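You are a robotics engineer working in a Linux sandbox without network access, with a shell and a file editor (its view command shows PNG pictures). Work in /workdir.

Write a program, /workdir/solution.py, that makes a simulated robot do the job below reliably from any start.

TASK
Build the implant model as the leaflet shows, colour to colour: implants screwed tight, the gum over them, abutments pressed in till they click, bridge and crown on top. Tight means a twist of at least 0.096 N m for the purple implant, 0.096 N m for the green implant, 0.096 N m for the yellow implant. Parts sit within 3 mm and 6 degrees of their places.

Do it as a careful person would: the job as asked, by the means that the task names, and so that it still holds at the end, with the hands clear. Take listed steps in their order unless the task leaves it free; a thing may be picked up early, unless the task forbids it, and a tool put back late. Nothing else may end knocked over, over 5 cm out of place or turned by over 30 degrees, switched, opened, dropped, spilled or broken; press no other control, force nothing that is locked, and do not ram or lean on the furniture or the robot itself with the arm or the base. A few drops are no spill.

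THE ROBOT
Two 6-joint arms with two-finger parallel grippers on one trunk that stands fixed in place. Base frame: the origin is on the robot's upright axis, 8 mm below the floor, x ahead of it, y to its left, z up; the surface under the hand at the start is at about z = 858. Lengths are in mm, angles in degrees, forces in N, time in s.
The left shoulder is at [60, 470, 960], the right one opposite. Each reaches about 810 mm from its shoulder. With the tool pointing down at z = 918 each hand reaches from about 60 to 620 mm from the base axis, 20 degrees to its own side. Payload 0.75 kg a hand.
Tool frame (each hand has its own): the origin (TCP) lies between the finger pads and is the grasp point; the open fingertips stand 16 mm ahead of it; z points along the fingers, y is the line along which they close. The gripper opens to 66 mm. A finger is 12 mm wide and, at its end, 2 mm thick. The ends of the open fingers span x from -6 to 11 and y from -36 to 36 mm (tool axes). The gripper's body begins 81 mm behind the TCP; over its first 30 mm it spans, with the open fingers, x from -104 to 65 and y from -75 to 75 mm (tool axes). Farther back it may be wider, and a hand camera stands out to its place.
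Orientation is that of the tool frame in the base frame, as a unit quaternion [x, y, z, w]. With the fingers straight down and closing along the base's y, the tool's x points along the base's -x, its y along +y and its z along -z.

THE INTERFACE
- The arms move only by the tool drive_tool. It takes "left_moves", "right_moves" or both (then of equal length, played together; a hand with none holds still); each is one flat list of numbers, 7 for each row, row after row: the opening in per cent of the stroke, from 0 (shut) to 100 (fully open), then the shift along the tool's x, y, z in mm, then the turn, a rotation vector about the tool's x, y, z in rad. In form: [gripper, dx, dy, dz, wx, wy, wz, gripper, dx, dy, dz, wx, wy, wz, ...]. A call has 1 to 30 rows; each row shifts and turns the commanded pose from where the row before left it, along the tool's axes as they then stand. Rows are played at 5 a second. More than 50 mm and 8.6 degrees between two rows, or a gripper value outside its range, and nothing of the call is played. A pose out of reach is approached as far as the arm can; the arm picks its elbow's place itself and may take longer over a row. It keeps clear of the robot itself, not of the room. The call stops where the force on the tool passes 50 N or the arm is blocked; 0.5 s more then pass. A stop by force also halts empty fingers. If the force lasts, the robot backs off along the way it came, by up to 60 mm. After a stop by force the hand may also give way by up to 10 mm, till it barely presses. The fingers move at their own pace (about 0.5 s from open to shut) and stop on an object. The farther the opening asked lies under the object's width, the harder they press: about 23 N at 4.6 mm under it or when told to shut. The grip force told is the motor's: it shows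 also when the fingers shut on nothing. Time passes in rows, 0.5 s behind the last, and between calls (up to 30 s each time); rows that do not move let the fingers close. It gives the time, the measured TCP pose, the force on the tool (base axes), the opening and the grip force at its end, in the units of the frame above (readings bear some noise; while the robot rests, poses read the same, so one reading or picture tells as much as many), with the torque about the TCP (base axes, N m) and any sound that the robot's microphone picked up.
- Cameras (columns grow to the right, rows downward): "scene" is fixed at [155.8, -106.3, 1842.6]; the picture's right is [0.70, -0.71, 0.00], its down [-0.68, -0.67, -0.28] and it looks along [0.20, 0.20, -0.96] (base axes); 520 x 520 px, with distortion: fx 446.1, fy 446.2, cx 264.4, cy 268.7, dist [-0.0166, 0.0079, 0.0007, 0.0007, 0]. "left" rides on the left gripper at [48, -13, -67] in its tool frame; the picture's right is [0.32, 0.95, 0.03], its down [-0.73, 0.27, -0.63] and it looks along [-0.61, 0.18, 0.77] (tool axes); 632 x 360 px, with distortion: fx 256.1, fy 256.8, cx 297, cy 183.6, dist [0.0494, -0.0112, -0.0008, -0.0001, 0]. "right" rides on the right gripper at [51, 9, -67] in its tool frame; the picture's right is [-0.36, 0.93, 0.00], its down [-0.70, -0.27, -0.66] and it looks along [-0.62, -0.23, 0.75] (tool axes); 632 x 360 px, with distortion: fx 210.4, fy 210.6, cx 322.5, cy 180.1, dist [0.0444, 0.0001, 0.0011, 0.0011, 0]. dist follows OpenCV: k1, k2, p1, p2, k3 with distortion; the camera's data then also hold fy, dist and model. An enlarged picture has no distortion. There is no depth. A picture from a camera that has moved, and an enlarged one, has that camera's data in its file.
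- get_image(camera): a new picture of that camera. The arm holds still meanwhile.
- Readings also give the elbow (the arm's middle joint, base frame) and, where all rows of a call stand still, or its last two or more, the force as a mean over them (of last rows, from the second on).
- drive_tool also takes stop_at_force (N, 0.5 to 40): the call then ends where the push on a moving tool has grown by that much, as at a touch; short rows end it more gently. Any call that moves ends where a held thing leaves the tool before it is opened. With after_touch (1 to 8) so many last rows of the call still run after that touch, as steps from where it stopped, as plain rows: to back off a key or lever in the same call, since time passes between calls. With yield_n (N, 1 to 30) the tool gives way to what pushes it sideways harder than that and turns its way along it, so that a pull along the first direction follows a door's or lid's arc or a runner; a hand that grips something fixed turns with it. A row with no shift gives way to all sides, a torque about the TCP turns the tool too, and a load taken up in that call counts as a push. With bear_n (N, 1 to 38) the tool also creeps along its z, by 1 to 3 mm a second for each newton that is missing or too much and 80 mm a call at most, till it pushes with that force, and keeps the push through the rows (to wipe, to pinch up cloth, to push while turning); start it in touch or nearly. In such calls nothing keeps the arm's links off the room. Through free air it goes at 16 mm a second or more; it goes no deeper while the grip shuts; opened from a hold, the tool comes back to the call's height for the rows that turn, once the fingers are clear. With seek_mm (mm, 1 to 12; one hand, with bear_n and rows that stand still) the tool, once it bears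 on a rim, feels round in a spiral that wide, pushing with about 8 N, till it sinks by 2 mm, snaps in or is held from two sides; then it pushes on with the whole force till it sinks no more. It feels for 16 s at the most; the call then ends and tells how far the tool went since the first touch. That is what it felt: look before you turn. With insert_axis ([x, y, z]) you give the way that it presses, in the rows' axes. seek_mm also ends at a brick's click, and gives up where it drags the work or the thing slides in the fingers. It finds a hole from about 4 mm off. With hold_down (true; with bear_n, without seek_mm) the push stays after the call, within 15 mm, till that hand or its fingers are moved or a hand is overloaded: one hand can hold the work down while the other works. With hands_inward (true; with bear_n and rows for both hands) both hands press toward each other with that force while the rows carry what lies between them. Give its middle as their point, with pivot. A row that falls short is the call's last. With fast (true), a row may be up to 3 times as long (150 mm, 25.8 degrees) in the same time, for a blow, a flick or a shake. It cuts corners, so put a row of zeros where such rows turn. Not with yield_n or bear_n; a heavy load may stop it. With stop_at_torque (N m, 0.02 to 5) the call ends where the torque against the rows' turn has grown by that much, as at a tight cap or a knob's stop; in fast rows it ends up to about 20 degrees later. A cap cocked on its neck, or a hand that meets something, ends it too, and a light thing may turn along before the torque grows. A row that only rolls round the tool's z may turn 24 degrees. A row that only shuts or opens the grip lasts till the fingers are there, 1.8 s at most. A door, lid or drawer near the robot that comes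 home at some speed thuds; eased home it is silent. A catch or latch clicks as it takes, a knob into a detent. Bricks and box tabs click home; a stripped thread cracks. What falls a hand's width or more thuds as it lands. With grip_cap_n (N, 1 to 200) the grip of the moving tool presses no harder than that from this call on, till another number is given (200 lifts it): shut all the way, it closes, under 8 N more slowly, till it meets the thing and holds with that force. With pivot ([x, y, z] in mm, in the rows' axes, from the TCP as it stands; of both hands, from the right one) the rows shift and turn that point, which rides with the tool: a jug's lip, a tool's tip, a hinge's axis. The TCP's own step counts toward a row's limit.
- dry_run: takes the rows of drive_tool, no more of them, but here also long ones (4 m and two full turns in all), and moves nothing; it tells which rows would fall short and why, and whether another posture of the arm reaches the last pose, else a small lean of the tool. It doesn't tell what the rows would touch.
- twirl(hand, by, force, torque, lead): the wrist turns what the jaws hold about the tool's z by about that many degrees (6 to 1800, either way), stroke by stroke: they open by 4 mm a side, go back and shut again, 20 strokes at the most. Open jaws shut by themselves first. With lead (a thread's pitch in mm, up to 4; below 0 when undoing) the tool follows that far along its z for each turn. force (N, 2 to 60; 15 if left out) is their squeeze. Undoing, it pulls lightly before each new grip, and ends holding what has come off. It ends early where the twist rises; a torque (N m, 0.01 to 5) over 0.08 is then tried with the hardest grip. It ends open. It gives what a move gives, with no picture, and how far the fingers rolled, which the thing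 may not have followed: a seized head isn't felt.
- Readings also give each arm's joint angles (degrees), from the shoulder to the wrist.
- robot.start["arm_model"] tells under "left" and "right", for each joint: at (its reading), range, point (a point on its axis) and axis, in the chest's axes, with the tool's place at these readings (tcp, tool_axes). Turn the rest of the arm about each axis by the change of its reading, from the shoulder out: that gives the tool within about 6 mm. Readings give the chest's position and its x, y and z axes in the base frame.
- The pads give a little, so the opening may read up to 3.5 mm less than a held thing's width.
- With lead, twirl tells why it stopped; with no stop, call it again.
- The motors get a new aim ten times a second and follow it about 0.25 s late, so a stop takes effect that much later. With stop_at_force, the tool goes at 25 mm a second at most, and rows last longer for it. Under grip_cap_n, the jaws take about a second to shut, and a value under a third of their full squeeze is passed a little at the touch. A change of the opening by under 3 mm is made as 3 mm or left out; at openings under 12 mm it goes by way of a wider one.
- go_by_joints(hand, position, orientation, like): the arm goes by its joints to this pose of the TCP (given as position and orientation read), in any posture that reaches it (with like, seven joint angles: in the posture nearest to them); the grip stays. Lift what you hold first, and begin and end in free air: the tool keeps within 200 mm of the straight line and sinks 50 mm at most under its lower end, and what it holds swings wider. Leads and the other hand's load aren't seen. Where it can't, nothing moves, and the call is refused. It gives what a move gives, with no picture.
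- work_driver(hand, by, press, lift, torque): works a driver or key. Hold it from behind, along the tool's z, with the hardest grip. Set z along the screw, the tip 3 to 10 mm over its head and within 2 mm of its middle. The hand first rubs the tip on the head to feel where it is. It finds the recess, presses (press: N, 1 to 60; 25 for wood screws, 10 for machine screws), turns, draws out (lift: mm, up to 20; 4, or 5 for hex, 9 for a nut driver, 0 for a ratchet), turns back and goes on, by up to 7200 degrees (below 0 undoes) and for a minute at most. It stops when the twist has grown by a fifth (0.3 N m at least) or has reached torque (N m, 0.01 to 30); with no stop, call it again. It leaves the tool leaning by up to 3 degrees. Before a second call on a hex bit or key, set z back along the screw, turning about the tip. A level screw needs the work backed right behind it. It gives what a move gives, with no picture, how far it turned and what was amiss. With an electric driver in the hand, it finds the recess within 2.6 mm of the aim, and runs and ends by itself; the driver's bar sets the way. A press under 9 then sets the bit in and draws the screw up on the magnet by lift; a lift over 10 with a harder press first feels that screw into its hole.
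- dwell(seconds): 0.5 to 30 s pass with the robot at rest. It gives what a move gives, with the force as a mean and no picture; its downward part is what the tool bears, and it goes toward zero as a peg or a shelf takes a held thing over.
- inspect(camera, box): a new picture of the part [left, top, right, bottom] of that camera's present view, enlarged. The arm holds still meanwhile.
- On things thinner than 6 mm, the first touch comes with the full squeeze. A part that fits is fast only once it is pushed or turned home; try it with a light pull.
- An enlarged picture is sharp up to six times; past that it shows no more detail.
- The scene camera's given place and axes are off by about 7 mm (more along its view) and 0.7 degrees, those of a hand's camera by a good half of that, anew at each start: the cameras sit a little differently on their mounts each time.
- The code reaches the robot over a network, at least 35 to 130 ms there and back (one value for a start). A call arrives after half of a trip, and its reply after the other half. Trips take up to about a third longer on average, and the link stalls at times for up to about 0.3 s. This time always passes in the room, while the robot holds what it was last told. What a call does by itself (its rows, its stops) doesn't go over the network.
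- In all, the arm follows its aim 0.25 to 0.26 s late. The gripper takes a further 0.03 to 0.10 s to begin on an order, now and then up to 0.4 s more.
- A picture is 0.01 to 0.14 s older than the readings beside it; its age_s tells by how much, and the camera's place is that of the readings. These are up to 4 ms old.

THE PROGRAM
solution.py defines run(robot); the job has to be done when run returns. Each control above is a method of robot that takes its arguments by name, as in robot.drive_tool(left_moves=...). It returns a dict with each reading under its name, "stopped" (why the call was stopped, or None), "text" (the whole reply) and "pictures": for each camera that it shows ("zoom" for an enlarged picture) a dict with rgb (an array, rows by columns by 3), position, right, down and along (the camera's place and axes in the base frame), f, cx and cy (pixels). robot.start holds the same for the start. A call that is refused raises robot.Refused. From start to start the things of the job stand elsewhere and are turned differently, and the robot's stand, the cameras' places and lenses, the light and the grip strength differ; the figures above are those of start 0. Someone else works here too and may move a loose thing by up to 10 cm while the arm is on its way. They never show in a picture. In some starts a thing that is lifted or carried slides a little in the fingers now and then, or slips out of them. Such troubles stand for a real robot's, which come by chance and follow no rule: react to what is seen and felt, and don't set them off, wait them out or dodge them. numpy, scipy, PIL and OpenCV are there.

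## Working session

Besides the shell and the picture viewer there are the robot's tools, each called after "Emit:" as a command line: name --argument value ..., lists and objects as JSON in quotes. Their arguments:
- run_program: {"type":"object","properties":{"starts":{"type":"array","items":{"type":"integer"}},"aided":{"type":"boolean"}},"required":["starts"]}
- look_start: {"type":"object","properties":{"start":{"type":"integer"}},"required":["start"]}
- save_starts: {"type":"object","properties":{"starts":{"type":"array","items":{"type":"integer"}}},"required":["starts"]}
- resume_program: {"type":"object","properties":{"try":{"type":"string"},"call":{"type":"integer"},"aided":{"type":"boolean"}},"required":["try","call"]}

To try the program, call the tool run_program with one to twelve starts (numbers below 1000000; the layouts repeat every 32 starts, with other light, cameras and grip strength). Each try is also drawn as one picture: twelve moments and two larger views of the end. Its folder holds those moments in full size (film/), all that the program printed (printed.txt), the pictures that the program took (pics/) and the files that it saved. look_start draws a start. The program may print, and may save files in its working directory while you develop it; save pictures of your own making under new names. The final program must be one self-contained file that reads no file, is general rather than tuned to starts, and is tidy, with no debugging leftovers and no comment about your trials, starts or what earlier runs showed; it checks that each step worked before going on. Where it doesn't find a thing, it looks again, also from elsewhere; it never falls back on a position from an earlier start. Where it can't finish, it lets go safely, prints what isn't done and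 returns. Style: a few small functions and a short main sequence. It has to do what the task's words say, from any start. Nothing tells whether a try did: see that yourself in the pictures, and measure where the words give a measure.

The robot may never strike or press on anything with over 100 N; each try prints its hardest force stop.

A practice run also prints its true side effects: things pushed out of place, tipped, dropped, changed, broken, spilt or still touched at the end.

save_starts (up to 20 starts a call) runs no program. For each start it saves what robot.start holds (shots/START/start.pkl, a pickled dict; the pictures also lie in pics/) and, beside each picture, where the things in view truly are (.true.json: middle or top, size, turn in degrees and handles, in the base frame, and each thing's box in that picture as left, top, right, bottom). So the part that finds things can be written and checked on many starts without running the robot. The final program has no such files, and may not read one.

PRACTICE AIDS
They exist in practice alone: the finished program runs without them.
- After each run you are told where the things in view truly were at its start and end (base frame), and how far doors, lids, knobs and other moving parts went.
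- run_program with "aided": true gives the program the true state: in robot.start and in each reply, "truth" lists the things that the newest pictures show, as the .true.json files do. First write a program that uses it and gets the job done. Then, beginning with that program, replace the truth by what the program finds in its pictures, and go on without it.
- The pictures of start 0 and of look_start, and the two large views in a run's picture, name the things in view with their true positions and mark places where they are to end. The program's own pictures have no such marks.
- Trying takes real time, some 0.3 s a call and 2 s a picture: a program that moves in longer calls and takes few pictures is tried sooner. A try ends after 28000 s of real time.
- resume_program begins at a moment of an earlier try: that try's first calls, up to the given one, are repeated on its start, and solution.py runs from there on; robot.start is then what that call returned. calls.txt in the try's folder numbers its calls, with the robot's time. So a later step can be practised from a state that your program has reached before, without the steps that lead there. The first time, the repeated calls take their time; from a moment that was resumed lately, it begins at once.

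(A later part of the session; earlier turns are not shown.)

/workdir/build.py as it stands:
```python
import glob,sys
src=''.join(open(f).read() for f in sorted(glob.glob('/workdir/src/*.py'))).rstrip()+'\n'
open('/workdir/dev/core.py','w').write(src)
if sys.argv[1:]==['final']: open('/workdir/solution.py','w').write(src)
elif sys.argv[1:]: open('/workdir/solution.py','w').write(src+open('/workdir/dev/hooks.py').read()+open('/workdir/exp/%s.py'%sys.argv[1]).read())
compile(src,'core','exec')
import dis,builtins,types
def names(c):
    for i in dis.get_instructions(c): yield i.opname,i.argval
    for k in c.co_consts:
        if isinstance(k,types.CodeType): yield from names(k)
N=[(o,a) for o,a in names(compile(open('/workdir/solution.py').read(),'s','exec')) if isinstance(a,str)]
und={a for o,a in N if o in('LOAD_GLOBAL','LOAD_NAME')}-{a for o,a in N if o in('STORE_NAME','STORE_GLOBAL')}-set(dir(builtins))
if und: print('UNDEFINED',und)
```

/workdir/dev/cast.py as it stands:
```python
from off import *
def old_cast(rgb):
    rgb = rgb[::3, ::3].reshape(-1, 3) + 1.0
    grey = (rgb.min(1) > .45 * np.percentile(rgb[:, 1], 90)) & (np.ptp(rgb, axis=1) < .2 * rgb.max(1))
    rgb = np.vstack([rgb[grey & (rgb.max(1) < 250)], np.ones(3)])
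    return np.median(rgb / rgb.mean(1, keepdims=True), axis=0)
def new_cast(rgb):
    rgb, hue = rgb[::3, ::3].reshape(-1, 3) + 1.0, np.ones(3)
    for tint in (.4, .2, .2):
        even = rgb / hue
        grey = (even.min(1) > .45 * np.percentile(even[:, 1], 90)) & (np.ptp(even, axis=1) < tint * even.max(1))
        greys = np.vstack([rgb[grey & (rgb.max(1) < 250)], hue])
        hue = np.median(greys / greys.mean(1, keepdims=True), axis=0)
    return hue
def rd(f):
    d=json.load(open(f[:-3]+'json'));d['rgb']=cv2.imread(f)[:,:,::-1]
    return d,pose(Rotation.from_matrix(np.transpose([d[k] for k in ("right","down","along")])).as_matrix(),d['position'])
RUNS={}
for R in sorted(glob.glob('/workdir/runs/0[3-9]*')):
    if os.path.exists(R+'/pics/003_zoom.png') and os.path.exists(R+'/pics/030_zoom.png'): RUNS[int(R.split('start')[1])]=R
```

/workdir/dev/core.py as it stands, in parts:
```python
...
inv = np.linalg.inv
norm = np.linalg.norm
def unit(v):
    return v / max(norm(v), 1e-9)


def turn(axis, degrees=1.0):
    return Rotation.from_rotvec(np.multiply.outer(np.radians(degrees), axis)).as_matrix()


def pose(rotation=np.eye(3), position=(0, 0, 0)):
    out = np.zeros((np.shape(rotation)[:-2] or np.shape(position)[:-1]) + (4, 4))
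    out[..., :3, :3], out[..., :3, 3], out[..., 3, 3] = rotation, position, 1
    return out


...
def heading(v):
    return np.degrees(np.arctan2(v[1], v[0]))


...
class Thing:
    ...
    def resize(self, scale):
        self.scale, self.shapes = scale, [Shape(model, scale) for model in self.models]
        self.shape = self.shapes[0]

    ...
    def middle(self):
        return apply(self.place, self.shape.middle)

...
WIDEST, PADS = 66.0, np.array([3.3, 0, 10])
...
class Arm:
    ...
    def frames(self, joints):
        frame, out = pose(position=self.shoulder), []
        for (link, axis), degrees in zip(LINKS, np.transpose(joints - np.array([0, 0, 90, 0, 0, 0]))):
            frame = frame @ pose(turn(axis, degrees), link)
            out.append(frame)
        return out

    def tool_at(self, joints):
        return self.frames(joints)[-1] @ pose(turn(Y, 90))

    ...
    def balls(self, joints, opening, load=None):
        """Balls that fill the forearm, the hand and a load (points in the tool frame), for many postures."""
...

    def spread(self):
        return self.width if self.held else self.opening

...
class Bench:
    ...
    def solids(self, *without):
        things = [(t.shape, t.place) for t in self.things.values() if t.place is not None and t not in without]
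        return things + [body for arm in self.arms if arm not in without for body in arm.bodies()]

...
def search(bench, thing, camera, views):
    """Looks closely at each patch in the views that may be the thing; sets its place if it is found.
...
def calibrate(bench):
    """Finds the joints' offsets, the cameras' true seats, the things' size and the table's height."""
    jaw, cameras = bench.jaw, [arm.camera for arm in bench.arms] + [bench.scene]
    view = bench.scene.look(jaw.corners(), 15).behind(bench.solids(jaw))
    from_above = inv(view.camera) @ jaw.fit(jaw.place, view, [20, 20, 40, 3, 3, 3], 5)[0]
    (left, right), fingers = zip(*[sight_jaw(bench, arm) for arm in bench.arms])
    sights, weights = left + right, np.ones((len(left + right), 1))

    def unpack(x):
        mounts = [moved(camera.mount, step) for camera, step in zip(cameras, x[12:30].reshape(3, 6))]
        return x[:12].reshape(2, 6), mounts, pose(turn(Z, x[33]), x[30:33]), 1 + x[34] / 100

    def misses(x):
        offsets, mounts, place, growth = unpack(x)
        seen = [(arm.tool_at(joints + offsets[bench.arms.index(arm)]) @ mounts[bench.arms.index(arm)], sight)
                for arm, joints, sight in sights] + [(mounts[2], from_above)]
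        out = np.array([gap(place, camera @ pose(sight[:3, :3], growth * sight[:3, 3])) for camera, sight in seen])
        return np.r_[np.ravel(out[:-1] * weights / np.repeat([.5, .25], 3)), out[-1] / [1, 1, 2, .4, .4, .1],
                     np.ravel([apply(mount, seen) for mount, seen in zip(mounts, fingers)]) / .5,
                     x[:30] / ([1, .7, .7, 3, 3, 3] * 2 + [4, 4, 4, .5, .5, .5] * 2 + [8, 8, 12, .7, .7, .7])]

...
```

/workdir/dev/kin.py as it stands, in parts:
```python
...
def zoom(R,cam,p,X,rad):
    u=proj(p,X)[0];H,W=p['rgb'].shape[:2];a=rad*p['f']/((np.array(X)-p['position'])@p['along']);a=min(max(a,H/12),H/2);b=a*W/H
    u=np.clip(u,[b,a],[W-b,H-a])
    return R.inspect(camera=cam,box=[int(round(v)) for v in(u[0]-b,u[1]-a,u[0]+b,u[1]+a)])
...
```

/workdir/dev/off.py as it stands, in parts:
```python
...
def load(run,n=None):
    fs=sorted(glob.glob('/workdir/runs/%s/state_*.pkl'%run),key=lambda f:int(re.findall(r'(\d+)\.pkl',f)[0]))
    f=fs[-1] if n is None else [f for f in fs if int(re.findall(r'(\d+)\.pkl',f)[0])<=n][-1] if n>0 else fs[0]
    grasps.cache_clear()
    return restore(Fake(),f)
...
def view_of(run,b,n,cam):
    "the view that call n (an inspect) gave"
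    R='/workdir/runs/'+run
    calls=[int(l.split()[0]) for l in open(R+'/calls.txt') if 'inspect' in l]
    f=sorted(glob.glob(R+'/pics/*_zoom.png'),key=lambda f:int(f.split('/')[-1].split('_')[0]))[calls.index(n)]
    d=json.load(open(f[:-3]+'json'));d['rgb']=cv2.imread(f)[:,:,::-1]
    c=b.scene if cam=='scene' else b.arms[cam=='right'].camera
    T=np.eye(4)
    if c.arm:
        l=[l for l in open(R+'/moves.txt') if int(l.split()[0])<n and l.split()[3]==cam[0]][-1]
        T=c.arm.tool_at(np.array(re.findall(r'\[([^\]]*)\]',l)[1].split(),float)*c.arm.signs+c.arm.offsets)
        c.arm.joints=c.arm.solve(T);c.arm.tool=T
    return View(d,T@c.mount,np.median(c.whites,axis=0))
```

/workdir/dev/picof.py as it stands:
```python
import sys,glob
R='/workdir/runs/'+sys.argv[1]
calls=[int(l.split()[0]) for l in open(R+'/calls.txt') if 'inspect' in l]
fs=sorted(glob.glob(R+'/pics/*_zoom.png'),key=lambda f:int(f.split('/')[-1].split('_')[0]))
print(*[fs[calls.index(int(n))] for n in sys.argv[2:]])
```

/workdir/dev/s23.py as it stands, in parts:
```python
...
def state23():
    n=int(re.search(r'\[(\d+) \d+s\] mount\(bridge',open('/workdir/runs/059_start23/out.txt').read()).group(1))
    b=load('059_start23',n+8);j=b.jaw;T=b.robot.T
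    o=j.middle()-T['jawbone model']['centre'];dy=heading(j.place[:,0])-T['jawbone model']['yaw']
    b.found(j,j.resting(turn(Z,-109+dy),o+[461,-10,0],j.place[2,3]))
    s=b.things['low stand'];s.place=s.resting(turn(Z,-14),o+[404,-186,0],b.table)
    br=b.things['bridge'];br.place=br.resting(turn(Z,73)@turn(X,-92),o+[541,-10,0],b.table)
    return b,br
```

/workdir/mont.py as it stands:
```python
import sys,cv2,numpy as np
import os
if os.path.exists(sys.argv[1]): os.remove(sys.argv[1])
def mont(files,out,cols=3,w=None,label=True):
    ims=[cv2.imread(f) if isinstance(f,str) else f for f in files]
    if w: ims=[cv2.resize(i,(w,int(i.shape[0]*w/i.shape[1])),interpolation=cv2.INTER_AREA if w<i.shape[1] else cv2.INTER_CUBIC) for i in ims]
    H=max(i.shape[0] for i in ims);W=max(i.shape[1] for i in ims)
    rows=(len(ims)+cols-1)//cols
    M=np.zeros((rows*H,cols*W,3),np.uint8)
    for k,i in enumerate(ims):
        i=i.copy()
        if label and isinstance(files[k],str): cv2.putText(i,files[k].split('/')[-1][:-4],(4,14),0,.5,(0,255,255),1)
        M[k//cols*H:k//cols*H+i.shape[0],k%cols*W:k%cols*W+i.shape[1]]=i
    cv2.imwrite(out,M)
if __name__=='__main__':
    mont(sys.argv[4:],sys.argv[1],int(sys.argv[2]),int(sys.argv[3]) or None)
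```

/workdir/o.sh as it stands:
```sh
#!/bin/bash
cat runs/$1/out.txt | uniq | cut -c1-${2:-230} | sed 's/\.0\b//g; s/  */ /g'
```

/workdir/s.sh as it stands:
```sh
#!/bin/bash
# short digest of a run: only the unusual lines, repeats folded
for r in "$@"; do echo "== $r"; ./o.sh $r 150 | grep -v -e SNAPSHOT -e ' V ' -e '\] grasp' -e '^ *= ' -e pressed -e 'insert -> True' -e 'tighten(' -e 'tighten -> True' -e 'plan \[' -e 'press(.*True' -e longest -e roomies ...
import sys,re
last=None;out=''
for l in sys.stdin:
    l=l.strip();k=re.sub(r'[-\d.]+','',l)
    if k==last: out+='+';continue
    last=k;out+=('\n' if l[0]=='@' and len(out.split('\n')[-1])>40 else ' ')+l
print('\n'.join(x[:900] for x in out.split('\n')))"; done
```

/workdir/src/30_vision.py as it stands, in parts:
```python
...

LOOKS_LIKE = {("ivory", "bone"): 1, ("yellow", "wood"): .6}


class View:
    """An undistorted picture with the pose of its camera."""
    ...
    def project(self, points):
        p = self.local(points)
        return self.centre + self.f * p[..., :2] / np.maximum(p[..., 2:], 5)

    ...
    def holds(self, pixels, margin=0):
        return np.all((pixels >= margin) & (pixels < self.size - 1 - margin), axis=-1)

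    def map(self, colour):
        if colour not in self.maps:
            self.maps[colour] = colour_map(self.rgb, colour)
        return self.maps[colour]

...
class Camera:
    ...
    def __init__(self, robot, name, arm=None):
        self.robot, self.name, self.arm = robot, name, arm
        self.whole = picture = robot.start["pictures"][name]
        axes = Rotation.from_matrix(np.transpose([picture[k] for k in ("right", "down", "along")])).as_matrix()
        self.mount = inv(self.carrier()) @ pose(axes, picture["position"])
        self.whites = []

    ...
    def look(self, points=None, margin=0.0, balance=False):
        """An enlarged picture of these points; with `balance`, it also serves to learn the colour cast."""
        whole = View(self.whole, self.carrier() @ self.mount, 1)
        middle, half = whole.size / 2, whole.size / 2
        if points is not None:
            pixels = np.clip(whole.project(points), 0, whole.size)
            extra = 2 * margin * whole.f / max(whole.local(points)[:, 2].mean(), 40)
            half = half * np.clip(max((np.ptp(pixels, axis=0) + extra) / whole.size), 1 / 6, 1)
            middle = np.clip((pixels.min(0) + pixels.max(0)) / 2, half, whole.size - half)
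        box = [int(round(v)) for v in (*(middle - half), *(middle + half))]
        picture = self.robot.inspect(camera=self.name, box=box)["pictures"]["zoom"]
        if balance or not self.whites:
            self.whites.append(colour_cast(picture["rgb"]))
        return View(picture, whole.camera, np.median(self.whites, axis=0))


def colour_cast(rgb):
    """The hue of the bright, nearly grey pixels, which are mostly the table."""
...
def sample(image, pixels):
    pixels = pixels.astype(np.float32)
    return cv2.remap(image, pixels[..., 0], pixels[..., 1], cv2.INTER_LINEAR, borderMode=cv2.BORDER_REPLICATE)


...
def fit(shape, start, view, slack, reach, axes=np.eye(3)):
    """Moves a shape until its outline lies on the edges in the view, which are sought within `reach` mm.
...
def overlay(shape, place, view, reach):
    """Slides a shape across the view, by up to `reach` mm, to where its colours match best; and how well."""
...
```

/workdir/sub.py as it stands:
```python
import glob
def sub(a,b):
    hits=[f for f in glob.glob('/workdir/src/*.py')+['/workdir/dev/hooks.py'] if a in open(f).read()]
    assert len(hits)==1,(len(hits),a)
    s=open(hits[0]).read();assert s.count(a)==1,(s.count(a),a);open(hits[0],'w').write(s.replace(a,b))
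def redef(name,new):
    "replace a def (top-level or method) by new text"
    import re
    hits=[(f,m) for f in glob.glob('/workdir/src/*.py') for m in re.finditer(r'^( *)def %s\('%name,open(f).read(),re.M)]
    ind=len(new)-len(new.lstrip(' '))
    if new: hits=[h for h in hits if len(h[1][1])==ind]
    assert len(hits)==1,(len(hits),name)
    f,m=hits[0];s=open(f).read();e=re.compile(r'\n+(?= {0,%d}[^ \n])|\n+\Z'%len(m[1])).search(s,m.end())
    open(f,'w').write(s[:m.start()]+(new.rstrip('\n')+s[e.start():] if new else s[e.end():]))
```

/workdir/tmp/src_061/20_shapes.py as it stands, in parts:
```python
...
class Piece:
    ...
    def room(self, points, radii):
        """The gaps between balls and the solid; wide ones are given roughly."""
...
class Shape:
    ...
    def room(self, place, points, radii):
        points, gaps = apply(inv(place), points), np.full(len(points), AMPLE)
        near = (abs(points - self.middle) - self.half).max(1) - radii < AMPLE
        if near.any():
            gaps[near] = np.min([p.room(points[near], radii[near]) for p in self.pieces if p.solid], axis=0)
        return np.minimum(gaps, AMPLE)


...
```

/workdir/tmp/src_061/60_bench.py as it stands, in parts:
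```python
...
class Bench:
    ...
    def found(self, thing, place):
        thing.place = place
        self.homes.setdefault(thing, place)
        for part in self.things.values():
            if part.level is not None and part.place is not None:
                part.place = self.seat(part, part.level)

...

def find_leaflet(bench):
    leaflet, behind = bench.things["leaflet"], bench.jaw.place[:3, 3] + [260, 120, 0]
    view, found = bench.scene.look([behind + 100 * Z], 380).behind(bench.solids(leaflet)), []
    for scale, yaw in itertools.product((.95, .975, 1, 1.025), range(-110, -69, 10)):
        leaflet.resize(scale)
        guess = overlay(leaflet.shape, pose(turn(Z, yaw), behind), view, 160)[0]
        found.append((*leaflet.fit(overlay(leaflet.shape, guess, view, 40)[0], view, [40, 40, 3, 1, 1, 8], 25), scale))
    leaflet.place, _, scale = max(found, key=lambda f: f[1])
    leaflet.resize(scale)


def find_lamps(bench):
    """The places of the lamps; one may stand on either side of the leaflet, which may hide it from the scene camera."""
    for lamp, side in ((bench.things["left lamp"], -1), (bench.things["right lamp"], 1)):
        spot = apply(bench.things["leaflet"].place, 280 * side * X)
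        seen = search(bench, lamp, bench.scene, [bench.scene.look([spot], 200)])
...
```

```bash
cd /workdir && python - <<'EOF'
from sub import *
redef('colour_cast','''def colour_cast(rgb):
    """The hue of the bright, nearly grey pixels, which are mostly the table."""
    rgb, hue = rgb[::3, ::3].reshape(-1, 3) + 1.0, np.ones(3)
    for tint in (.4, .2, .2):
        even = rgb / hue
        grey = (even.min(1) > .45 * np.percentile(even[:, 1], 90)) & (np.ptp(even, axis=1) < tint * even.max(1))
        greys = np.vstack([rgb[grey & (rgb.max(1) < 250)], hue])
        hue = np.median(greys / greys.mean(1, keepdims=True), axis=0)
    return hue
''')
EOF
python build.py final; python - <<'EOF'
import glob,re,numpy as np
E=[];J=[]
for f in sorted(glob.glob('/workdir/runs/0[3-9]*/out.txt')):
    run=f.split('/')[-2]
    if int(run[:3])<39: continue
    t=open(f).read()
    m=re.search(r'= leaflet .*err \[([^\]]*)\]',t)
    if m: E.append((round(float(np.linalg.norm(np.array(m.group(1).split(),float)[:2]))),run))
    n=len(re.findall(r'\[\d+ 3s\] search\( *jaw scene',t))
    if n: J.append((run,n))
print(len(E),sorted(E)[::-1][:8]);print(J)
EOF
```

```text
108 [(200, '062_start58'), (176, '062_start56'), (129, '056_start234'), (14, '050_start163'), (11, '046_start131'), (10, '062_start60'), (10, '046_start132'), (8, '062_start63')]
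[('039_start79', 1), ('040_start109', 1), ('042_start111', 1), ('052_start207', 1), ('062_start58', 7)]
```

```bash
cd /workdir && ./s.sh 062_start56 | cut -c1-700 | head -12; grep -n "stopped in row" runs/062_start56/out.txt runs/062_start57/out.txt | grep force | cut -c1-140
```

```text
== 062_start56
 [6] search(jaw scene ())!++++++ [254] search(low stand scene ())! [254] search(gum scene ())! [258] search(purplei scene ())! [259] search(greeni scene ())! [259] search(yellowa scene ())! [260] search(purplea scene ())!
@261yi [265] search(jaw scene ())! [266] search(gum scene ())! [266] search(low stand scene ())! [266] search(yellowa scene ())! [267] search(purplei scene ())! [268] search(purplea scene ())! [268] search(greeni scene ())! [271] sweep(gum) -> True [279] sweep(low stand) -> True [286] sweep(yellowa) -> True [301] sweep(purplei) -> True [304] sweep(purplea) -> True [317] sweep(greeni) -> True [321] glimpse(left yellowi)!+++ [327] visit(left)! [330] sweep(yellowi) -> True [350] search(jaw scene ())! [351] search(gum scene ())! [352] search(low stand scene ())! [353] search(yellowi scene ())! [354] search(yellowa scene ())! [355] search(purplei scene ())! [356] search(purplea scene ())! [356] s
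@594pi [600] search(jaw scene ())! [601] search(gum scene ())! [601] search(low stand scene ())! [601] search(yellowa scene ())! [602] search(purplei scene ())! [603] search(purplea scene ())! [603] search(greeni scene ())! [606] sweep(purplei) -> True [610] glimpse(right greena)! [618] descend(right)! [620] take_up(purplei)! [626] search(jaw scene ())! [626] search(gum scene ())! [626] search(low stand scene ())! [626] search(yellowa scene ())! [627] search(purplei scene ())! [628] search(purplea scene ())! [628] search(greeni scene ())! [631] sweep(purplei) -> True [634] glimpse(right greena)! [654] search(jaw scene ())! [654] search(gum scene ())! [654] search(low stand scene ())! [654] s
@857gi [863] search(jaw scene ())! [863] search(gum scene ())! [863] search(low stand scene ())! [863] search(yellowa scene ())! [864] search(greeni scene ())! [867] sweep(greeni) -> True sits [ 1.1 0.6 -18.2] t0.6/-136 h73.1 [1009] search(jaw scene ())! [1010] search(gum scene ())! [1010] search(low stand scene ())! [1010] search(yellowa scene ())! [1014] sweep(jaw) -> True
@1014gum [1020] search(jaw scene ())! [1021] search(gum scene ())! [1021] search(low stand scene ())! [1021] search(yellowa scene ())! [1022] search(purplea scene ())! [1025] sweep(gum) -> True sits [ 0.5 -0.2 -0.3] t0.8/35 h-0.1
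@1046ya [1051] search(jaw scene ())! [1051] search(low stand scene ())! [1051] search(yellowa scene ())! [1052] search(purplea scene ())! [1056] sweep(yellowa) -> True
@1083pa [1088] search(jaw scene ())! [1088] search(low stand scene ())! [1089] search(purplea scene ())! [1095] sweep(purplea) -> True [1121] take_up(purplea)! [1126] search(jaw scene ())! [1126] search(low stand scene ())! [1127] search(purplea scene ())! [1131] sweep(purplea) -> True [1157] take_up(purplea)! [1162] search(jaw scene ())! [1162] search(low stand scene ())! [1163] search(purplea scene ())! [1167] sweep(purplea) -> True [1193] take_up(purplea)! [1198] search(jaw scene ())! [1198] search(low stand scene ())! [1199] search(purplea scene ())! [1203] sweep(purplea) -> True [1224] search(jaw scene ())! [1224] search(low stand scene ())! [1225] search(purplea scene ())! [1229] sweep
@1658ga [1663] search(jaw scene ())! [1663] search(low stand scene ())! [1664] search(purplea scene ())! [1667] glimpse(right greena)!+++ [1674] visit(right)! [1683] sweep(greena) -> True <1697 drive_tool> stopped in row 19 (right hand): the force on the tool passed its limit at 50 N (the readings are from after the stop); the comman [1698] travel(right [ 24.8 48.3 56.6 66.9 103.3 -113.6])! SKIP bridge
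@1716crown [1721] search(jaw scene ())! [1721] search(low stand scene ())! [1722] search(purplea scene ())! [1724] glimpse(left crown)!+++ [1730] visit(left)! [1782] sweep(crown)! [1787] search(jaw scene ())! [1787] search(low stand scene ())! [1788] search(purplea scene ())! [1790] glimpse(left crown)!+++++ [1807] examined [1809] glimpse(left crown)!+++ [1815] visit(left)! [1865] sweep(crown)! [1870] search(jaw scene ())! [1870] search(low stand scene ())! [1871] search(purplea scene ())! [1873] glimpse(left crown)!+++++ [1890] examined [1892] glimpse(left crown)!+++ [1898] visit(left)! [1946] sweep(crown)! [1951] search(jaw scene ())! [1951] search(low stand scene ())! [1952] search(purple
runs/062_start56/out.txt:555:   <1697 drive_tool> stopped in row 19 (right hand): the force on the tool passed its limit at 50 N (the readin
runs/062_start57/out.txt:371:   <1452 drive_tool> stopped in row 3 (left hand): the force on the tool passed its limit at 50 N (the readings
```

```bash
cd /workdir; ./o.sh 062_start56 150 | grep -v SNAPSHOT | grep -v 'search(' | head -6; python mont.py tmp/m.png 4 330 runs/062_start56/pics/000_scene.png $(python dev/picof.py 062_start56 3) runs/062_start56/fits/*leaflet.jpg runs/056_start234/fits/*leaflet.jpg
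```

```text
scale 0.9608118798092571
 = jaw [438.4 -36.9 847.5] t0/0 h-104.9 | err [0. 0. 0.] true [433, -33, 874] 0 -104
 = leaflet [709.2 218.3 847.3] t0.5/-19 h-108.4 | err [ -6.6 175.6 2.2] true [712, 46, 969] 0 -103
 = gum None | err None true [428, -315, 853] 0 -12
 = bridge [507.8 398.3 848.5] t1/-34 h151 | err [ 4.6 184. 1.3] true [498, 218, 862] 0 153
 = crown [653.5 462.3 847.5] t0.2/-82 h-115.2 | err [ 6. 182.1 0.6] true [642, 284, 862] 0 -105
```

View /workdir/tmp/m.png

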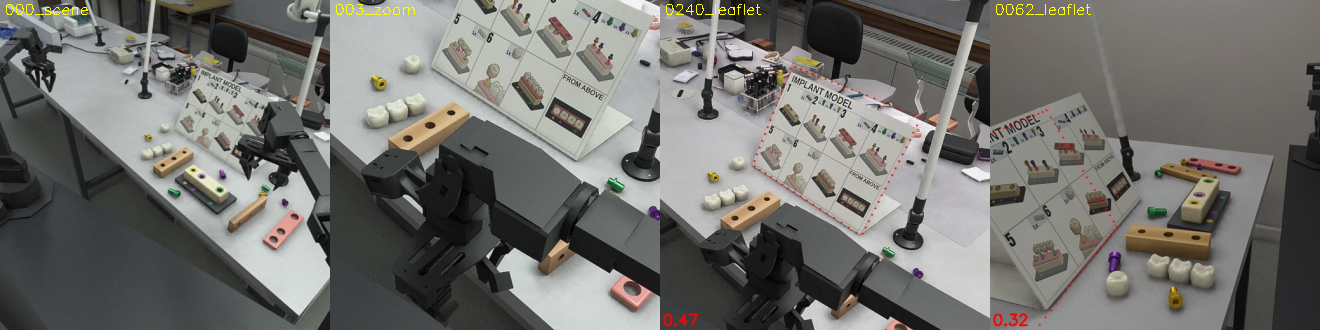

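```bash
cd /workdir; cd dev; cat > cams.py <<'EOF'
from off import *
C={}
for f in glob.glob('/workdir/runs/*/pics/000_scene.json')+glob.glob('/workdir/shots/*/pics/*scene.json'):
    s=int(re.search(r'(?:start|shots/)(\d+)',f).group(1));C[s]=json.load(open(f));C[s]['file']=f
EOF
python -u - <<'EOF'
from cams import *
b=load('059_start23',100)
pts=np.array([[x,y,870] for x in range(280,660,40) for y in range(-400,450,50)],float)
print(len(C))
rows=[]
for s,d in sorted(C.items()):
    e=np.array(d['position']);bl=[]
    for a in b.arms:
        fr=a.frames(a.parked);P,r=a.balls(a.parked[None],66);P=np.vstack([P[0],np.linspace(fr[0][:3,3],fr[2][:3,3],6)]);r=np.r_[r,[45]*6]
        u=unit(pts-e) if False else (pts-e)/norm(pts-e,axis=1,keepdims=True)
        t=np.clip((P-e)@u.T,0,norm(pts-e,axis=1));dist=norm((P-e)[:,None]-t[...,None]*u,axis=2)-r[:,None]
        bl.append((dist.min(0)<0).mean())
    rows.append((s,e,bl))
print('low cams / blocked:')
for s,e,bl in sorted(rows,key=lambda r:r[1][1]):
    if max(bl)>0.0: print(s,e.round(),np.round(100*np.array(bl)))
E=np.array([r[1] for r in rows]);print(np.percentile(E,[0,10,50,90,100],axis=0))
im=np.full((450,900,3),255,np.uint8)
for s,e,bl in rows:
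    cv2.putText(im,str(int((e[2]-860)/100)),(int(450-e[1]*.4),int(250-e[0]*.3)),0,.4,(0,0,255) if max(bl)>0 else (0,0,0))
cv2.rectangle(im,(450-180,250-198),(450+160,250-84),(0,160,0))
for y in (470,-470): cv2.circle(im,(int(450-y*.4),232),6,(255,0,0))
cv2.imwrite('/workdir/tmp/m.png',im)
EOF
```

```text
173
low cams / blocked:
165 [  -20. -1069.  1460.] [0. 1.]
172 [ -56. -716. 1761.] [0. 1.]
164 [-437. -703. 2267.] [ 2. 14.]
161 [-345. -505. 1496.] [ 0. 44.]
63 [-243. -472. 1478.] [ 0. 64.]
16 [ -82. -462. 1700.] [0. 7.]
177 [ -54. -356. 1795.] [0. 1.]
56 [-241. -347. 1615.] [ 2. 44.]
194 [ -28.  510. 1716.] [1. 0.]
83 [-210.  793. 1782.] [23.  0.]
208 [ -75. 1025. 1700.] [2. 0.]
[[ -437.4 -1168.2  1192.8]
 [  -53.   -175.2  1579.1]
 [  109.1   152.6  1876.6]
 [  209.4   731.3  2194.1]
 [  313.8  1279.2  2320.2]]
```

View /workdir/tmp/m.png

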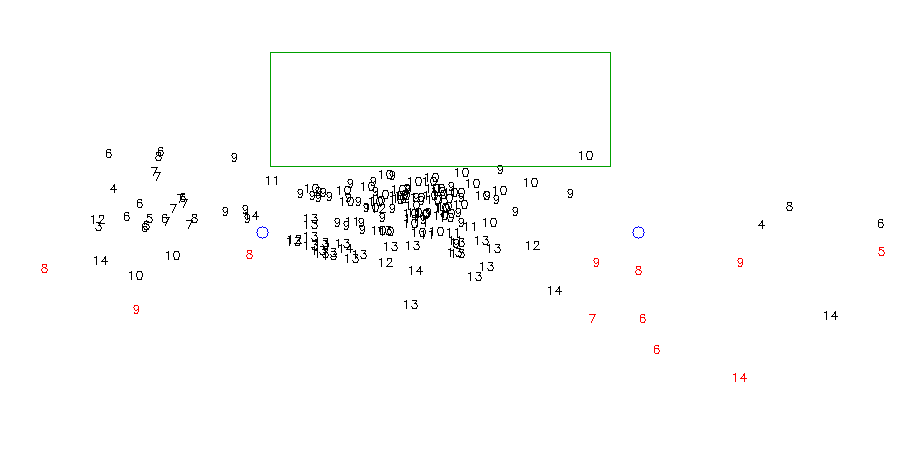

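```bash
cd /workdir; cat src/20_shapes.py | sed -n 1,80p; cd dev; python -u - <<'EOF'
from cams import *
b=load('059_start23',100)
pts=np.array([[x,y,870] for x in range(280,660,40) for y in range(-400,450,50)],float)
def blocked(a,q,e):
    fr=a.frames(q);P,r=a.balls(q[None],66);P=np.vstack([P[0],np.linspace(fr[0][:3,3],fr[2][:3,3],6)]);r=np.r_[r,[45]*6]
    u=(pts-e)/norm(pts-e,axis=1,keepdims=True)
    t=np.clip((P-e)@u.T,0,norm(pts-e,axis=1));dist=norm((P-e)[:,None]-t[...,None]*u,axis=2)-r[:,None]
    return (dist.min(0)<0).mean()
for w,sh,el in itertools.product((85,105,125),(-12,-30,-45),(88,)):
    out=[]
    for s in (56,63,161,164,16,83):
        a=b.arms[s!=83];q=np.array([w*a.signs[0],sh,el-sh,0,180-el,0.]);out.append(round(100*blocked(a,q,np.array(C[s]['position']))))
    print(w,sh,out,'tcp',a.tool_at(q)[:3,3].round(),'elbow',a.frames(q)[2][:3,3].round(),'room',b.room(a,q[None],66)[0].round())
EOF
```

```text
# ---------------------------------------------------------------- shapes

AMPLE = 25.0


class Piece:
    """A convex solid, or a level patch (sign -1: a hole), of one colour."""

    def __init__(self, corners, colour=None, sign=1):
        self.corners, self.colour, self.sign = np.asarray(corners, float), colour, sign
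        self.solid = np.ptp(self.corners[:, 2]) > 1e-6
        self.half = np.ptp(self.corners, axis=0) / 2
        self.middle = self.corners.min(0) + self.half
        self.radius = norm(self.corners - self.middle, axis=1).max()
        if self.solid:
            self.planes = np.unique(ConvexHull(self.corners).equations.round(4), axis=0)

    def faces(self, eye):
        return self.solid or unit(eye - self.middle)[2] > .12

    def room(self, points, radii):
        """The gaps between balls and the solid; wide ones are given roughly."""
        gaps = norm(np.maximum(abs(points - self.middle) - self.half, 0), axis=1) - radii
        near = np.flatnonzero(gaps < AMPLE)
        for some in np.array_split(near, len(near) // 4000 + 1):
            exact = (points[some] @ self.planes[:, :3].T + self.planes[:, 3]).max(axis=1)
            gaps[some] = np.where(exact > 0, np.maximum(exact - radii[some], gaps[some]), exact - radii[some])
        return gaps

    def crossed(self, eye, points, beyond):
        """Whether the sight lines from the eye, up to `beyond` mm past the points, go through the solid."""
        out = np.zeros(len(points), bool)
        length = norm(points - eye, axis=1)
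        rays = (points - eye) / length[:, None]
        near = norm(self.middle - eye) ** 2 - (rays @ (self.middle - eye)) ** 2 < self.radius ** 2
        if self.solid and near.any():
            rate = rays[near] @ self.planes[:, :3].T + 1e-12
            at = -(self.planes[:, :3] @ eye + self.planes[:, 3]) / rate
            enter, leave = np.where(rate < 0, at, 0).max(1), np.where(rate > 0, at, 1e6).min(1)
            out[near] = (0 < enter) & (enter < np.minimum(leave, (length + beyond)[near]))
        return out


class Shape:
    def __init__(self, model, scale=1.0):
        self.pieces = pieces = [Piece(np.multiply(corners, scale), *rest) for corners, *rest in model]
        self.corners = np.vstack([p.corners for p in pieces])
        self.index = np.split(np.arange(len(self.corners)), np.cumsum([len(p.corners) for p in pieces])[:-1])
        self.half = np.ptp(self.corners, axis=0) / 2
        self.middle = self.corners.min(0) + self.half
        self.radius = norm(self.corners - self.middle, axis=1).max()

    def between(self, pairs):
        a, b = self.corners[pairs[:, 0].astype(int)], self.corners[pairs[:, 1].astype(int)]
        return a + (b - a) * pairs[:, 2:3]

    def room(self, place, points, radii):
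        points, gaps = apply(inv(place), points), np.full(len(points), AMPLE)
        near = (abs(points - self.middle) - self.half).max(1) - radii < AMPLE
        if near.any():
            gaps[near] = np.min([p.room(points[near], radii[near]) for p in self.pieces if p.solid], axis=0)
        return np.minimum(gaps, AMPLE)


def lathe(profile, x=0.0, y=0.0, sides=40):
    a = np.linspace(0, 2 * np.pi, sides, endpoint=False)
    return np.vstack([np.c_[x + r * np.cos(a), y + r * np.sin(a), np.full(sides, z)] for r, z in profile])


def block(half_x, half_y, low, high, bevel=0.0):
    half = np.array([half_x, half_y, (high - low) / 2])
    signs = np.array(list(itertools.product((-1, 1), repeat=3)))
    ways = [unit(np.array(v, float)) for v in itertools.product((0, 1), repeat=3) if any(v)] if bevel else [Z]
    return np.vstack([signs * (half - bevel + bevel * way) for way in ways]) + Z * (low + high) / 2


85 -12 [44, 64, 44, 14, 7, 23] tcp [  86.  175. 1077.] elbow [  60.  474. 1266.] room [25.]
85 -30 [26, 54, 38, 7, 2, 15] tcp [  78.  269. 1060.] elbow [  51.  568. 1250.] room [25.]
85 -45 [10, 40, 37, 2, 0, 5] tcp [  71.  341. 1025.] elbow [  45.  639. 1214.] room [25.]
105 -12 [22, 82, 68, 4, 0, 7] tcp [ -17.  184. 1077.] elbow [  61.  474. 1266.] room [25.]
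105 -30 [12, 63, 50, 2, 0, 9] tcp [   8.  275. 1060.] elbow [  85.  565. 1250.] room [25.]
105 -45 [5, 31, 39, 1, 0, 4] tcp [  26.  345. 1025.] elbow [ 104.  634. 1214.] room [25.]
125 -12 [4, 63, 74, 2, 0, 5] tcp [-110.  228. 1077.] elbow [  62.  473. 1266.] room [25.]
125 -30 [2, 48, 49, 2, 0, 11] tcp [ -56.  305. 1060.] elbow [ 116.  551. 1250.] room [25.]
125 -45 [1, 22, 31, 1, 0, 5] tcp [ -14.  364. 1025.] elbow [ 158.  609. 1214.] room [25.]
```

```bash
cd /workdir/dev; python -u - <<'EOF'
from cams import *
b=load('059_start23',100)
pts=np.array([[x,y,870] for x in range(280,660,40) for y in range(-400,450,50)],float)
def blocked(a,q,e):
    fr=a.frames(q);P,r=a.balls(q[None],66);P=np.vstack([P[0],np.linspace(fr[0][:3,3],fr[2][:3,3],6)]);r=np.r_[r,[45]*6]
    u=(pts-e)/norm(pts-e,axis=1,keepdims=True)
    t=np.clip((P-e)@u.T,0,norm(pts-e,axis=1));dist=norm((P-e)[:,None]-t[...,None]*u,axis=2)-r[:,None]
    return (dist.min(0)<0).mean()
for w,sh,el in itertools.product((0,-10,-20,-30,-45),(-12,),(88,)):
    out=[]
    for s in (56,63,161,164,16,83):
        a=b.arms[s!=83];q=np.array([w*a.signs[0],sh,el-sh,0,180-el,0.]);out.append(round(100*blocked(a,q,np.array(C[s]['position']))))
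    print(w,sh,out,'tcp',a.tool_at(q)[:3,3].round())
EOF
cd ..; grep -n "parked\|\.first" src/*.py | cut -c1-150; sed -n 1,70p src/10_geometry.py | grep -A3 "^def unit"; python - <<'EOF'
import glob,re
m={'l':[],'r':[]}
for f in glob.glob('/workdir/runs/0[456]*/moves.txt'):
    ys={'l':0,'r':0}
    for l in open(f):
        h=l.split()[3];y=abs(float(re.search(r'\[([^\]]*)\]',l).group(1).replace(',',' ').split()[1]));ys[h]=max(ys[h],y)
    for h in m: m[h].append((ys[h],f.split('/')[-2]))
for h in m: print(h,sorted(m[h])[::-1][:6])
EOF
```

```text
0 -12 [0, 8, 9, 12, 3, 25] tcp [ 356.  470. 1077.]
-10 -12 [0, 8, 9, 8, 0, 24] tcp [ 351.  521. 1077.]
-20 -12 [0, 8, 9, 4, 0, 21] tcp [ 338.  571. 1077.]
-30 -12 [0, 8, 9, 4, 0, 20] tcp [ 316.  618. 1077.]
-45 -12 [0, 8, 9, 3, 0, 15] tcp [ 269.  679. 1077.]
src/50_arm.py:59:        self.parked = np.array([85 * side, -12, 100, 0, 92, 0])
src/50_arm.py:63:        self.aim = self.first = self.joints
src/60_bench.py:112:        if abs(arm.joints - arm.parked).max() > 8:
src/60_bench.py:113:            if not any(travel(bench, arm, arm.parked) for _ in range(3)):
src/60_bench.py:115:            arm.jump(arm.parked)
src/60_bench.py:372:    arm.jump(arm.first + np.eye(6)[5] * roll)
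src/60_bench.py:374:    arm.jump(arm.parked)
src/60_bench.py:382:        arm.jump(arm.parked)
def unit(v):
    return v / max(norm(v), 1e-9)


l [(673.0, '056_start234'), (658.8, '062_start56'), (550.2, '052_start202'), (542.9, '049_start170'), (531.7, '040_start106'), (527.7, '062_start59')]
r [(572.7, '050_start161'), (536.5, '052_start207'), (527.4, '049_start177'), (513.9, '062_start57'), (498.9, '062_start63'), (498.2, '050_start169')]
```

```bash
cd /workdir && python - <<'EOF'
from sub import *
sub('''        self.parked = np.array([85 * side, -12, 100, 0, 92, 0])
''','''        self.parked = min((np.array([waist * side, -12, 100, 0, 92, 0]) for waist in (85, 105, -10)),
                          key=lambda joints: self.hides(joints, robot.start["pictures"]["scene"]["position"]) // .1)
''')
sub('''    def spread(self):
''','''    def hides(self, joints, eye):
        """The share of the table that the arm hides from an eye in that posture."""
        (points,), radii = self.balls(joints[None], WIDEST)
        rays = np.array([unit(np.subtract((x, y, 870), eye)) for x in range(280, 660, 40) for y in range(-400, 450, 50)])
        return np.mean(np.any(norm(np.cross(rays[:, None], points - eye), axis=2) < radii, axis=1))

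    def spread(self):
''')
sub('''    from_above = inv(view.camera) @ jaw.fit(jaw.place, view, [20, 20, 40, 3, 3, 3], 5)[0]
''','''    from_above, score = jaw.fit(jaw.place, view, [20, 20, 40, 3, 3, 3], 5)
    from_above, trust = inv(view.camera) @ from_above, np.array([1, 1, .5, 2.5, 2.5, 10]) * (score > .4)
''')
sub("out[-1] / [1, 1, 2, .4, .4, .1],","out[-1] * trust,")
EOF
awk 'length>120' src/*.py; python build.py; cd dev; cat > leaf.py <<'EOF'
from off import *
from multiprocessing import Pool
RUNS={}
for f in sorted(glob.glob('/workdir/runs/0[3-9]*/out.txt')):
    run=f.split('/')[-2]
    if int(run[:3])>=40 and re.search(r'= leaflet .*err \[',open(f).read()) and glob.glob(f[:-7]+'fits/*leaflet.jpg') and glob.glob(f[:-7]+'pics/*zoom.png') and glob.glob(f[:-7]+'state*'): RUNS[int(run.split('start')[1])]=run
def case(run):
    R='/workdir/runs/'+run;b=load(run,0);t=open(R+'/out.txt').read()
    num=lambda s:np.array(s.replace(',',' ').split(),float)
    m=re.search(r'= jaw \[([^\]]*)\].* h([-\d.]+) .*true \[([^\]]*)\]',t);b.jaw.place=pose(turn(Z,float(m.group(2))),num(m.group(1)));o=b.jaw.middle()-num(m.group(3))
    m=re.search(r'= leaflet .*true \[([^\]]*)\] \d+ ([-\d.]+)',t)
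    fs=sorted(glob.glob(R+'/pics/*_zoom.png'),key=lambda f:int(f.split('/')[-1].split('_')[0]))
    b.scene.whites=[colour_cast(cv2.imread(f)[:,:,::-1]) for f in fs[:3]]
    v=view_of(run,b,int(os.path.basename(glob.glob(R+'/fits/*leaflet.jpg')[0])[:4]),'scene')
    for x in b.things.values():
        if x is not b.jaw: x.place=None
    b.scene.look=lambda *a,**k:v
    return b,v,num(m.group(1))+o,float(m.group(2))
def one(run):
    b,v,true,yaw=case(run);s=FIND[0](b);L=b.things['leaflet']
    return run,round(norm((L.middle()-true)[:2])),round(heading(L.place[:,0])-yaw),s and round(s,2),(true-b.jaw.place[:3,3])[:2],yaw
FIND=[find_leaflet]
def evaluate(f):
    FIND[0]=f;cv2.setNumThreads(1)
    with Pool(os.cpu_count()) as p: return p.map(one,list(RUNS.values()))
EOF
nproc; timeout 550 python -u - <<'EOF'
from leaf import *
def f(bench):
    leaflet, behind = bench.things["leaflet"], bench.jaw.place[:3, 3] + [260, 120, 0]
    view = bench.scene.look([behind + 100 * Z], 380).behind(bench.solids(leaflet))
    def match(guess, scale):
        leaflet.resize(scale)
        place, score = leaflet.fit(overlay(leaflet.shape, guess, view, 40)[0], view, [40, 40, 3, 1, 1, 8], 25)
        return score - max(norm(place[:3, 3] - behind) - 90, 0) / 200, place, scale
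    guesses = [pose(turn(Z, yaw), behind + [x, y, 0]) for x in (-25, 25) for y in (-20, 40) for yaw in range(-110, -69, 10)]
    place = max((match(guess, .99) for guess in guesses), key=lambda f: f[0])[1]
    score, leaflet.place, scale = max((match(place, scale) for scale in (.95, .975, 1, 1.025)), key=lambda f: f[0])
    leaflet.resize(scale)
    return score
t=time.time();R=evaluate(f);print(len(R),time.time()-t)
print([r[:4] for r in sorted(R,key=lambda r:-r[1])[:7]]);print([r[:4] for r in sorted(R,key=lambda r:r[3])[:7]])
print(np.percentile([r[4] for r in R],[0,5,50,95,100],axis=0).T,np.percentile([r[5] for r in R],[0,100]))
EOF
```

```text
        rays = np.array([unit(np.subtract((x, y, 870), eye)) for x in range(280, 660, 40) for y in range(-400, 450, 50)])
2
92 23.12810182571411
[('062_start56', 176, -5, np.float64(0.24)), ('056_start234', 26, 2, np.float64(0.13)), ('050_start176', 18, 0, np.float64(0.19)), ('049_start168', 12, -1, np.float64(0.77)), ('046_start131', 10, 1, np.float64(0.84)), ('062_start60', 8, -1, np.float64(0.48)), ('040_start106', 7, -1, np.float64(0.66))]
[('056_start234', 26, 2, np.float64(0.13)), ('050_start176', 18, 0, np.float64(0.19)), ('062_start56', 176, -5, np.float64(0.24)), ('050_start163', 2, 2, np.float64(0.48)), ('062_start60', 8, -1, np.float64(0.48)), ('062_start63', 4, 2, np.float64(0.5)), ('050_start161', 6, 0, np.float64(0.53))]
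[[211.  233.  260.  292.6 309. ]
 [ 62.   64.  137.  189.  220. ]] [-107.  -75.]
```

```bash
cd /workdir/dev; python -u - <<'EOF'
from leaf import *
ims=[]
for run in ('056_start234','050_start176','062_start63'):
    b,v,true,yaw=case(run);print(np.round(100*np.array(b.scene.whites)).tolist())
    im=np.uint8(np.clip(v.rgb[:,:,::-1],0,255));m=np.uint8(255*v.map('paper'))[...,None].repeat(3,2)
    ims.append(np.vstack([cv2.resize(x,(330,270),interpolation=cv2.INTER_AREA) for x in (im,m)]))
cv2.imwrite('/workdir/tmp/m.png',np.hstack(ims))
EOF
```

```text
[[111.0, 100.0, 87.0], [112.0, 100.0, 87.0], [113.0, 100.0, 87.0]]
[[113.0, 97.0, 90.0], [113.0, 97.0, 90.0], [113.0, 97.0, 90.0]]
[[113.0, 102.0, 86.0], [113.0, 101.0, 86.0], [112.0, 101.0, 86.0]]
```

View /workdir/tmp/m.png

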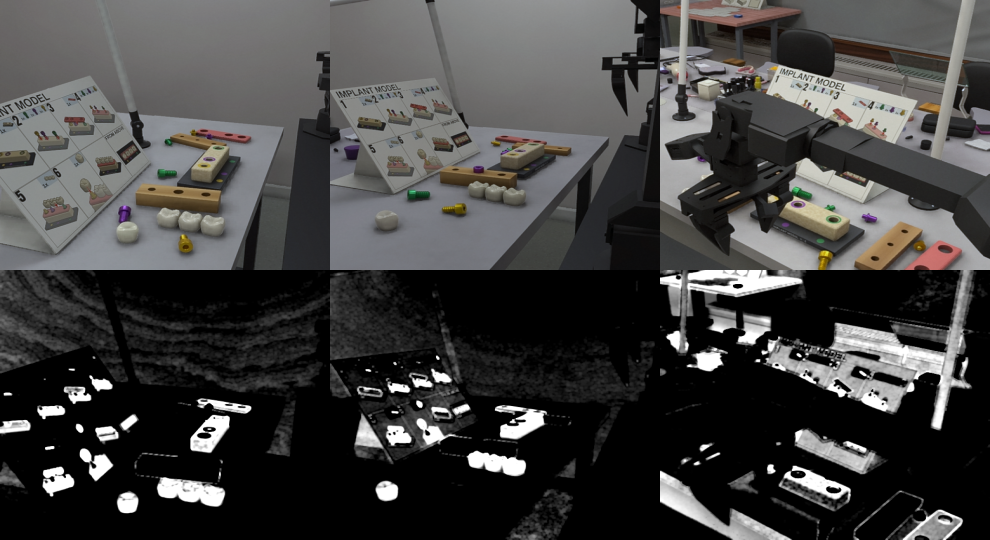

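```bash
cd /workdir && grep -n "def find_leaflet" -A3 src/60_bench.py | head -5; grep -n "TABLE_SPOTS" src/*.py | head -2; python - <<'EOF'
from sub import *
sub('''LOOKS_LIKE = {("ivory", "bone"): 1, ("yellow", "wood"): .6}
''','''LOOKS_LIKE = {("ivory", "bone"): 1, ("yellow", "wood"): .6}
WORK_AREA = np.array(list(itertools.product(range(300, 640, 8), range(-400, 450, 8), [860])))
''')
sub('''            self.whites.append(colour_cast(picture["rgb"]))
''','''            self.whites.append(colour_cast(View(picture, whole.camera, 1)))
''')
redef('colour_cast','''def colour_cast(view):
    """The hue of the table: that of the bright, nearly grey pixels in the work area."""
    pixels, hue = view.project(WORK_AREA), np.ones(3)
    rgb = np.vstack([sample(view.rgb, pixels[None])[0, view.holds(pixels)] + 1, hue])
    for tint in (.4, .2, .2):
        even = rgb / hue
        grey = (even.min(1) > .45 * np.percentile(even[:, 1], 90)) & (np.ptp(even, axis=1) < tint * even.max(1))
        greys = np.vstack([rgb[grey & (rgb.max(1) < 250)], hue])
        hue = np.median(greys / greys.mean(1, keepdims=True), axis=0)
    return hue
''')
sub('''        rays = np.array([unit(np.subtract((x, y, 870), eye)) for x in range(280, 660, 40) for y in range(-400, 450, 50)])
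''','''        rays = np.array([unit(spot - eye) for spot in WORK_AREA[::10]])
''')
sub("The share of the table that the arm hides","The share of the work area that the arm hides")
redef('find_leaflet','''def find_leaflet(bench):
    """Fits the leaflet, which stands behind the jaw and has a size of its own."""
    def match(guess, scale):
        leaflet.resize(scale)
        place, score = leaflet.fit(overlay(leaflet.shape, guess, view, 40)[0], view, [40, 40, 3, 1, 1, 8], 25)
        return score - max(norm(place[:3, 3] - behind) - 100, 0) / 250, place, scale

    leaflet, behind = bench.things["leaflet"], bench.jaw.place[:3, 3] + [260, 130, 0]
    view = bench.scene.look([behind + 100 * Z], 380).behind(bench.solids(leaflet))
    guesses = [pose(turn(Z, yaw), behind + [x, y, 0])
               for x, y, yaw in itertools.product((-25, 25), (-60, 0, 60), range(-110, -69, 10))]
    place = max((match(guess, .99) for guess in guesses), key=lambda found: found[0])[1]
    _, leaflet.place, scale = max((match(place, scale) for scale in (.95, .975, 1, 1.025)), key=lambda found: found[0])
    leaflet.resize(scale)
''')
EOF
awk 'length>120' src/*.py; python build.py; cd dev
sed -i 's|b.scene.whites=\[colour_cast(cv2.imread(f)\[:,:,::-1\]) for f in fs\[:3\]\]|b.scene.whites=[colour_cast(View(*rd(f),1)) for f in fs[:3]]|; s|^from off import \*|from cast import *|' leaf.py
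timeout 550 python -u - <<'EOF'
from leaf import *
R=evaluate(find_leaflet);print(len(R),[r[:3] for r in sorted(R,key=lambda r:-r[1])[:7]])
np.set_printoptions(precision=3)
D=[];H=[]
for s,R in sorted(RUNS.items()):
    fs=sorted(glob.glob('/workdir/runs/'+R+'/pics/[01][0-9][0-9]_zoom.png'))
    def both(fs):
        P=[rd(f) for f in fs];o=np.median([old_cast(p[0]['rgb']) for p in P],axis=0);n=np.median([colour_cast(View(*p,1)) for p in P],axis=0)
        return ((o/n)[0]-(o/n)[2],s,o,n)
    D.append(both(fs[:3]))
    hp=[f for f in fs if json.load(open(f[:-3]+'json'))['position'][2]<1190][:24]
    if len(hp)==24: H+=[both(hp[:8]),both(hp[12:20])]
for name,L in (('scene',D),('hand',H)):
    print(name,len(L),np.percentile([d[0] for d in L],[5,25,50,75,95]))
    for d in sorted(L,key=lambda d:-abs(d[0]))[:6]: print('  ',round(d[0],3),*d[1:])
EOF
```

```text
205:def find_leaflet(bench):
206-    leaflet, behind = bench.things["leaflet"], bench.jaw.place[:3, 3] + [260, 120, 0]
207-    view, found = bench.scene.look([behind + 100 * Z], 380).behind(bench.solids(leaflet)), []
208-    for scale, yaw in itertools.product((.95, .975, 1, 1.025), range(-110, -69, 10)):
92 [('062_start56', 176, -5), ('056_start234', 75, 0), ('062_start63', 55, 31), ('049_start168', 12, -1), ('046_start131', 10, 1), ('050_start176', 10, 1), ('049_start162', 7, 0)]
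scene 92 [-0.002  0.001  0.002  0.003  0.006]
   0.068 58 [0.889 1.03  1.082] [0.863 1.014 1.124]
   -0.063 63 [1.102 1.002 0.896] [1.126 1.014 0.86 ]
   0.023 60 [1.039 1.033 0.931] [1.029 1.028 0.943]
   0.01 84 [0.975 1.022 1.004] [0.971 1.02  1.01 ]
   0.008 174 [1.062 0.946 0.993] [1.06  0.942 0.999]
   0.006 228 [1.015 0.971 1.016] [1.012 0.969 1.019]
hand 184 [-0.007 -0.     0.003  0.007  0.017]
   -0.078 23 [1.092 1.017 0.891] [1.125 1.028 0.849]
   -0.058 63 [1.098 1.011 0.889] [1.125 1.014 0.86 ]
   0.036 168 [1.057 0.965 0.978] [1.042 0.96  0.999]
   0.026 232 [1.005 0.978 1.016] [0.995 0.975 1.031]
   0.024 212 [1.062 0.985 0.953] [1.055 0.975 0.971]
   0.022 230 [1.055 1.012 0.932] [1.046 1.011 0.944]
```

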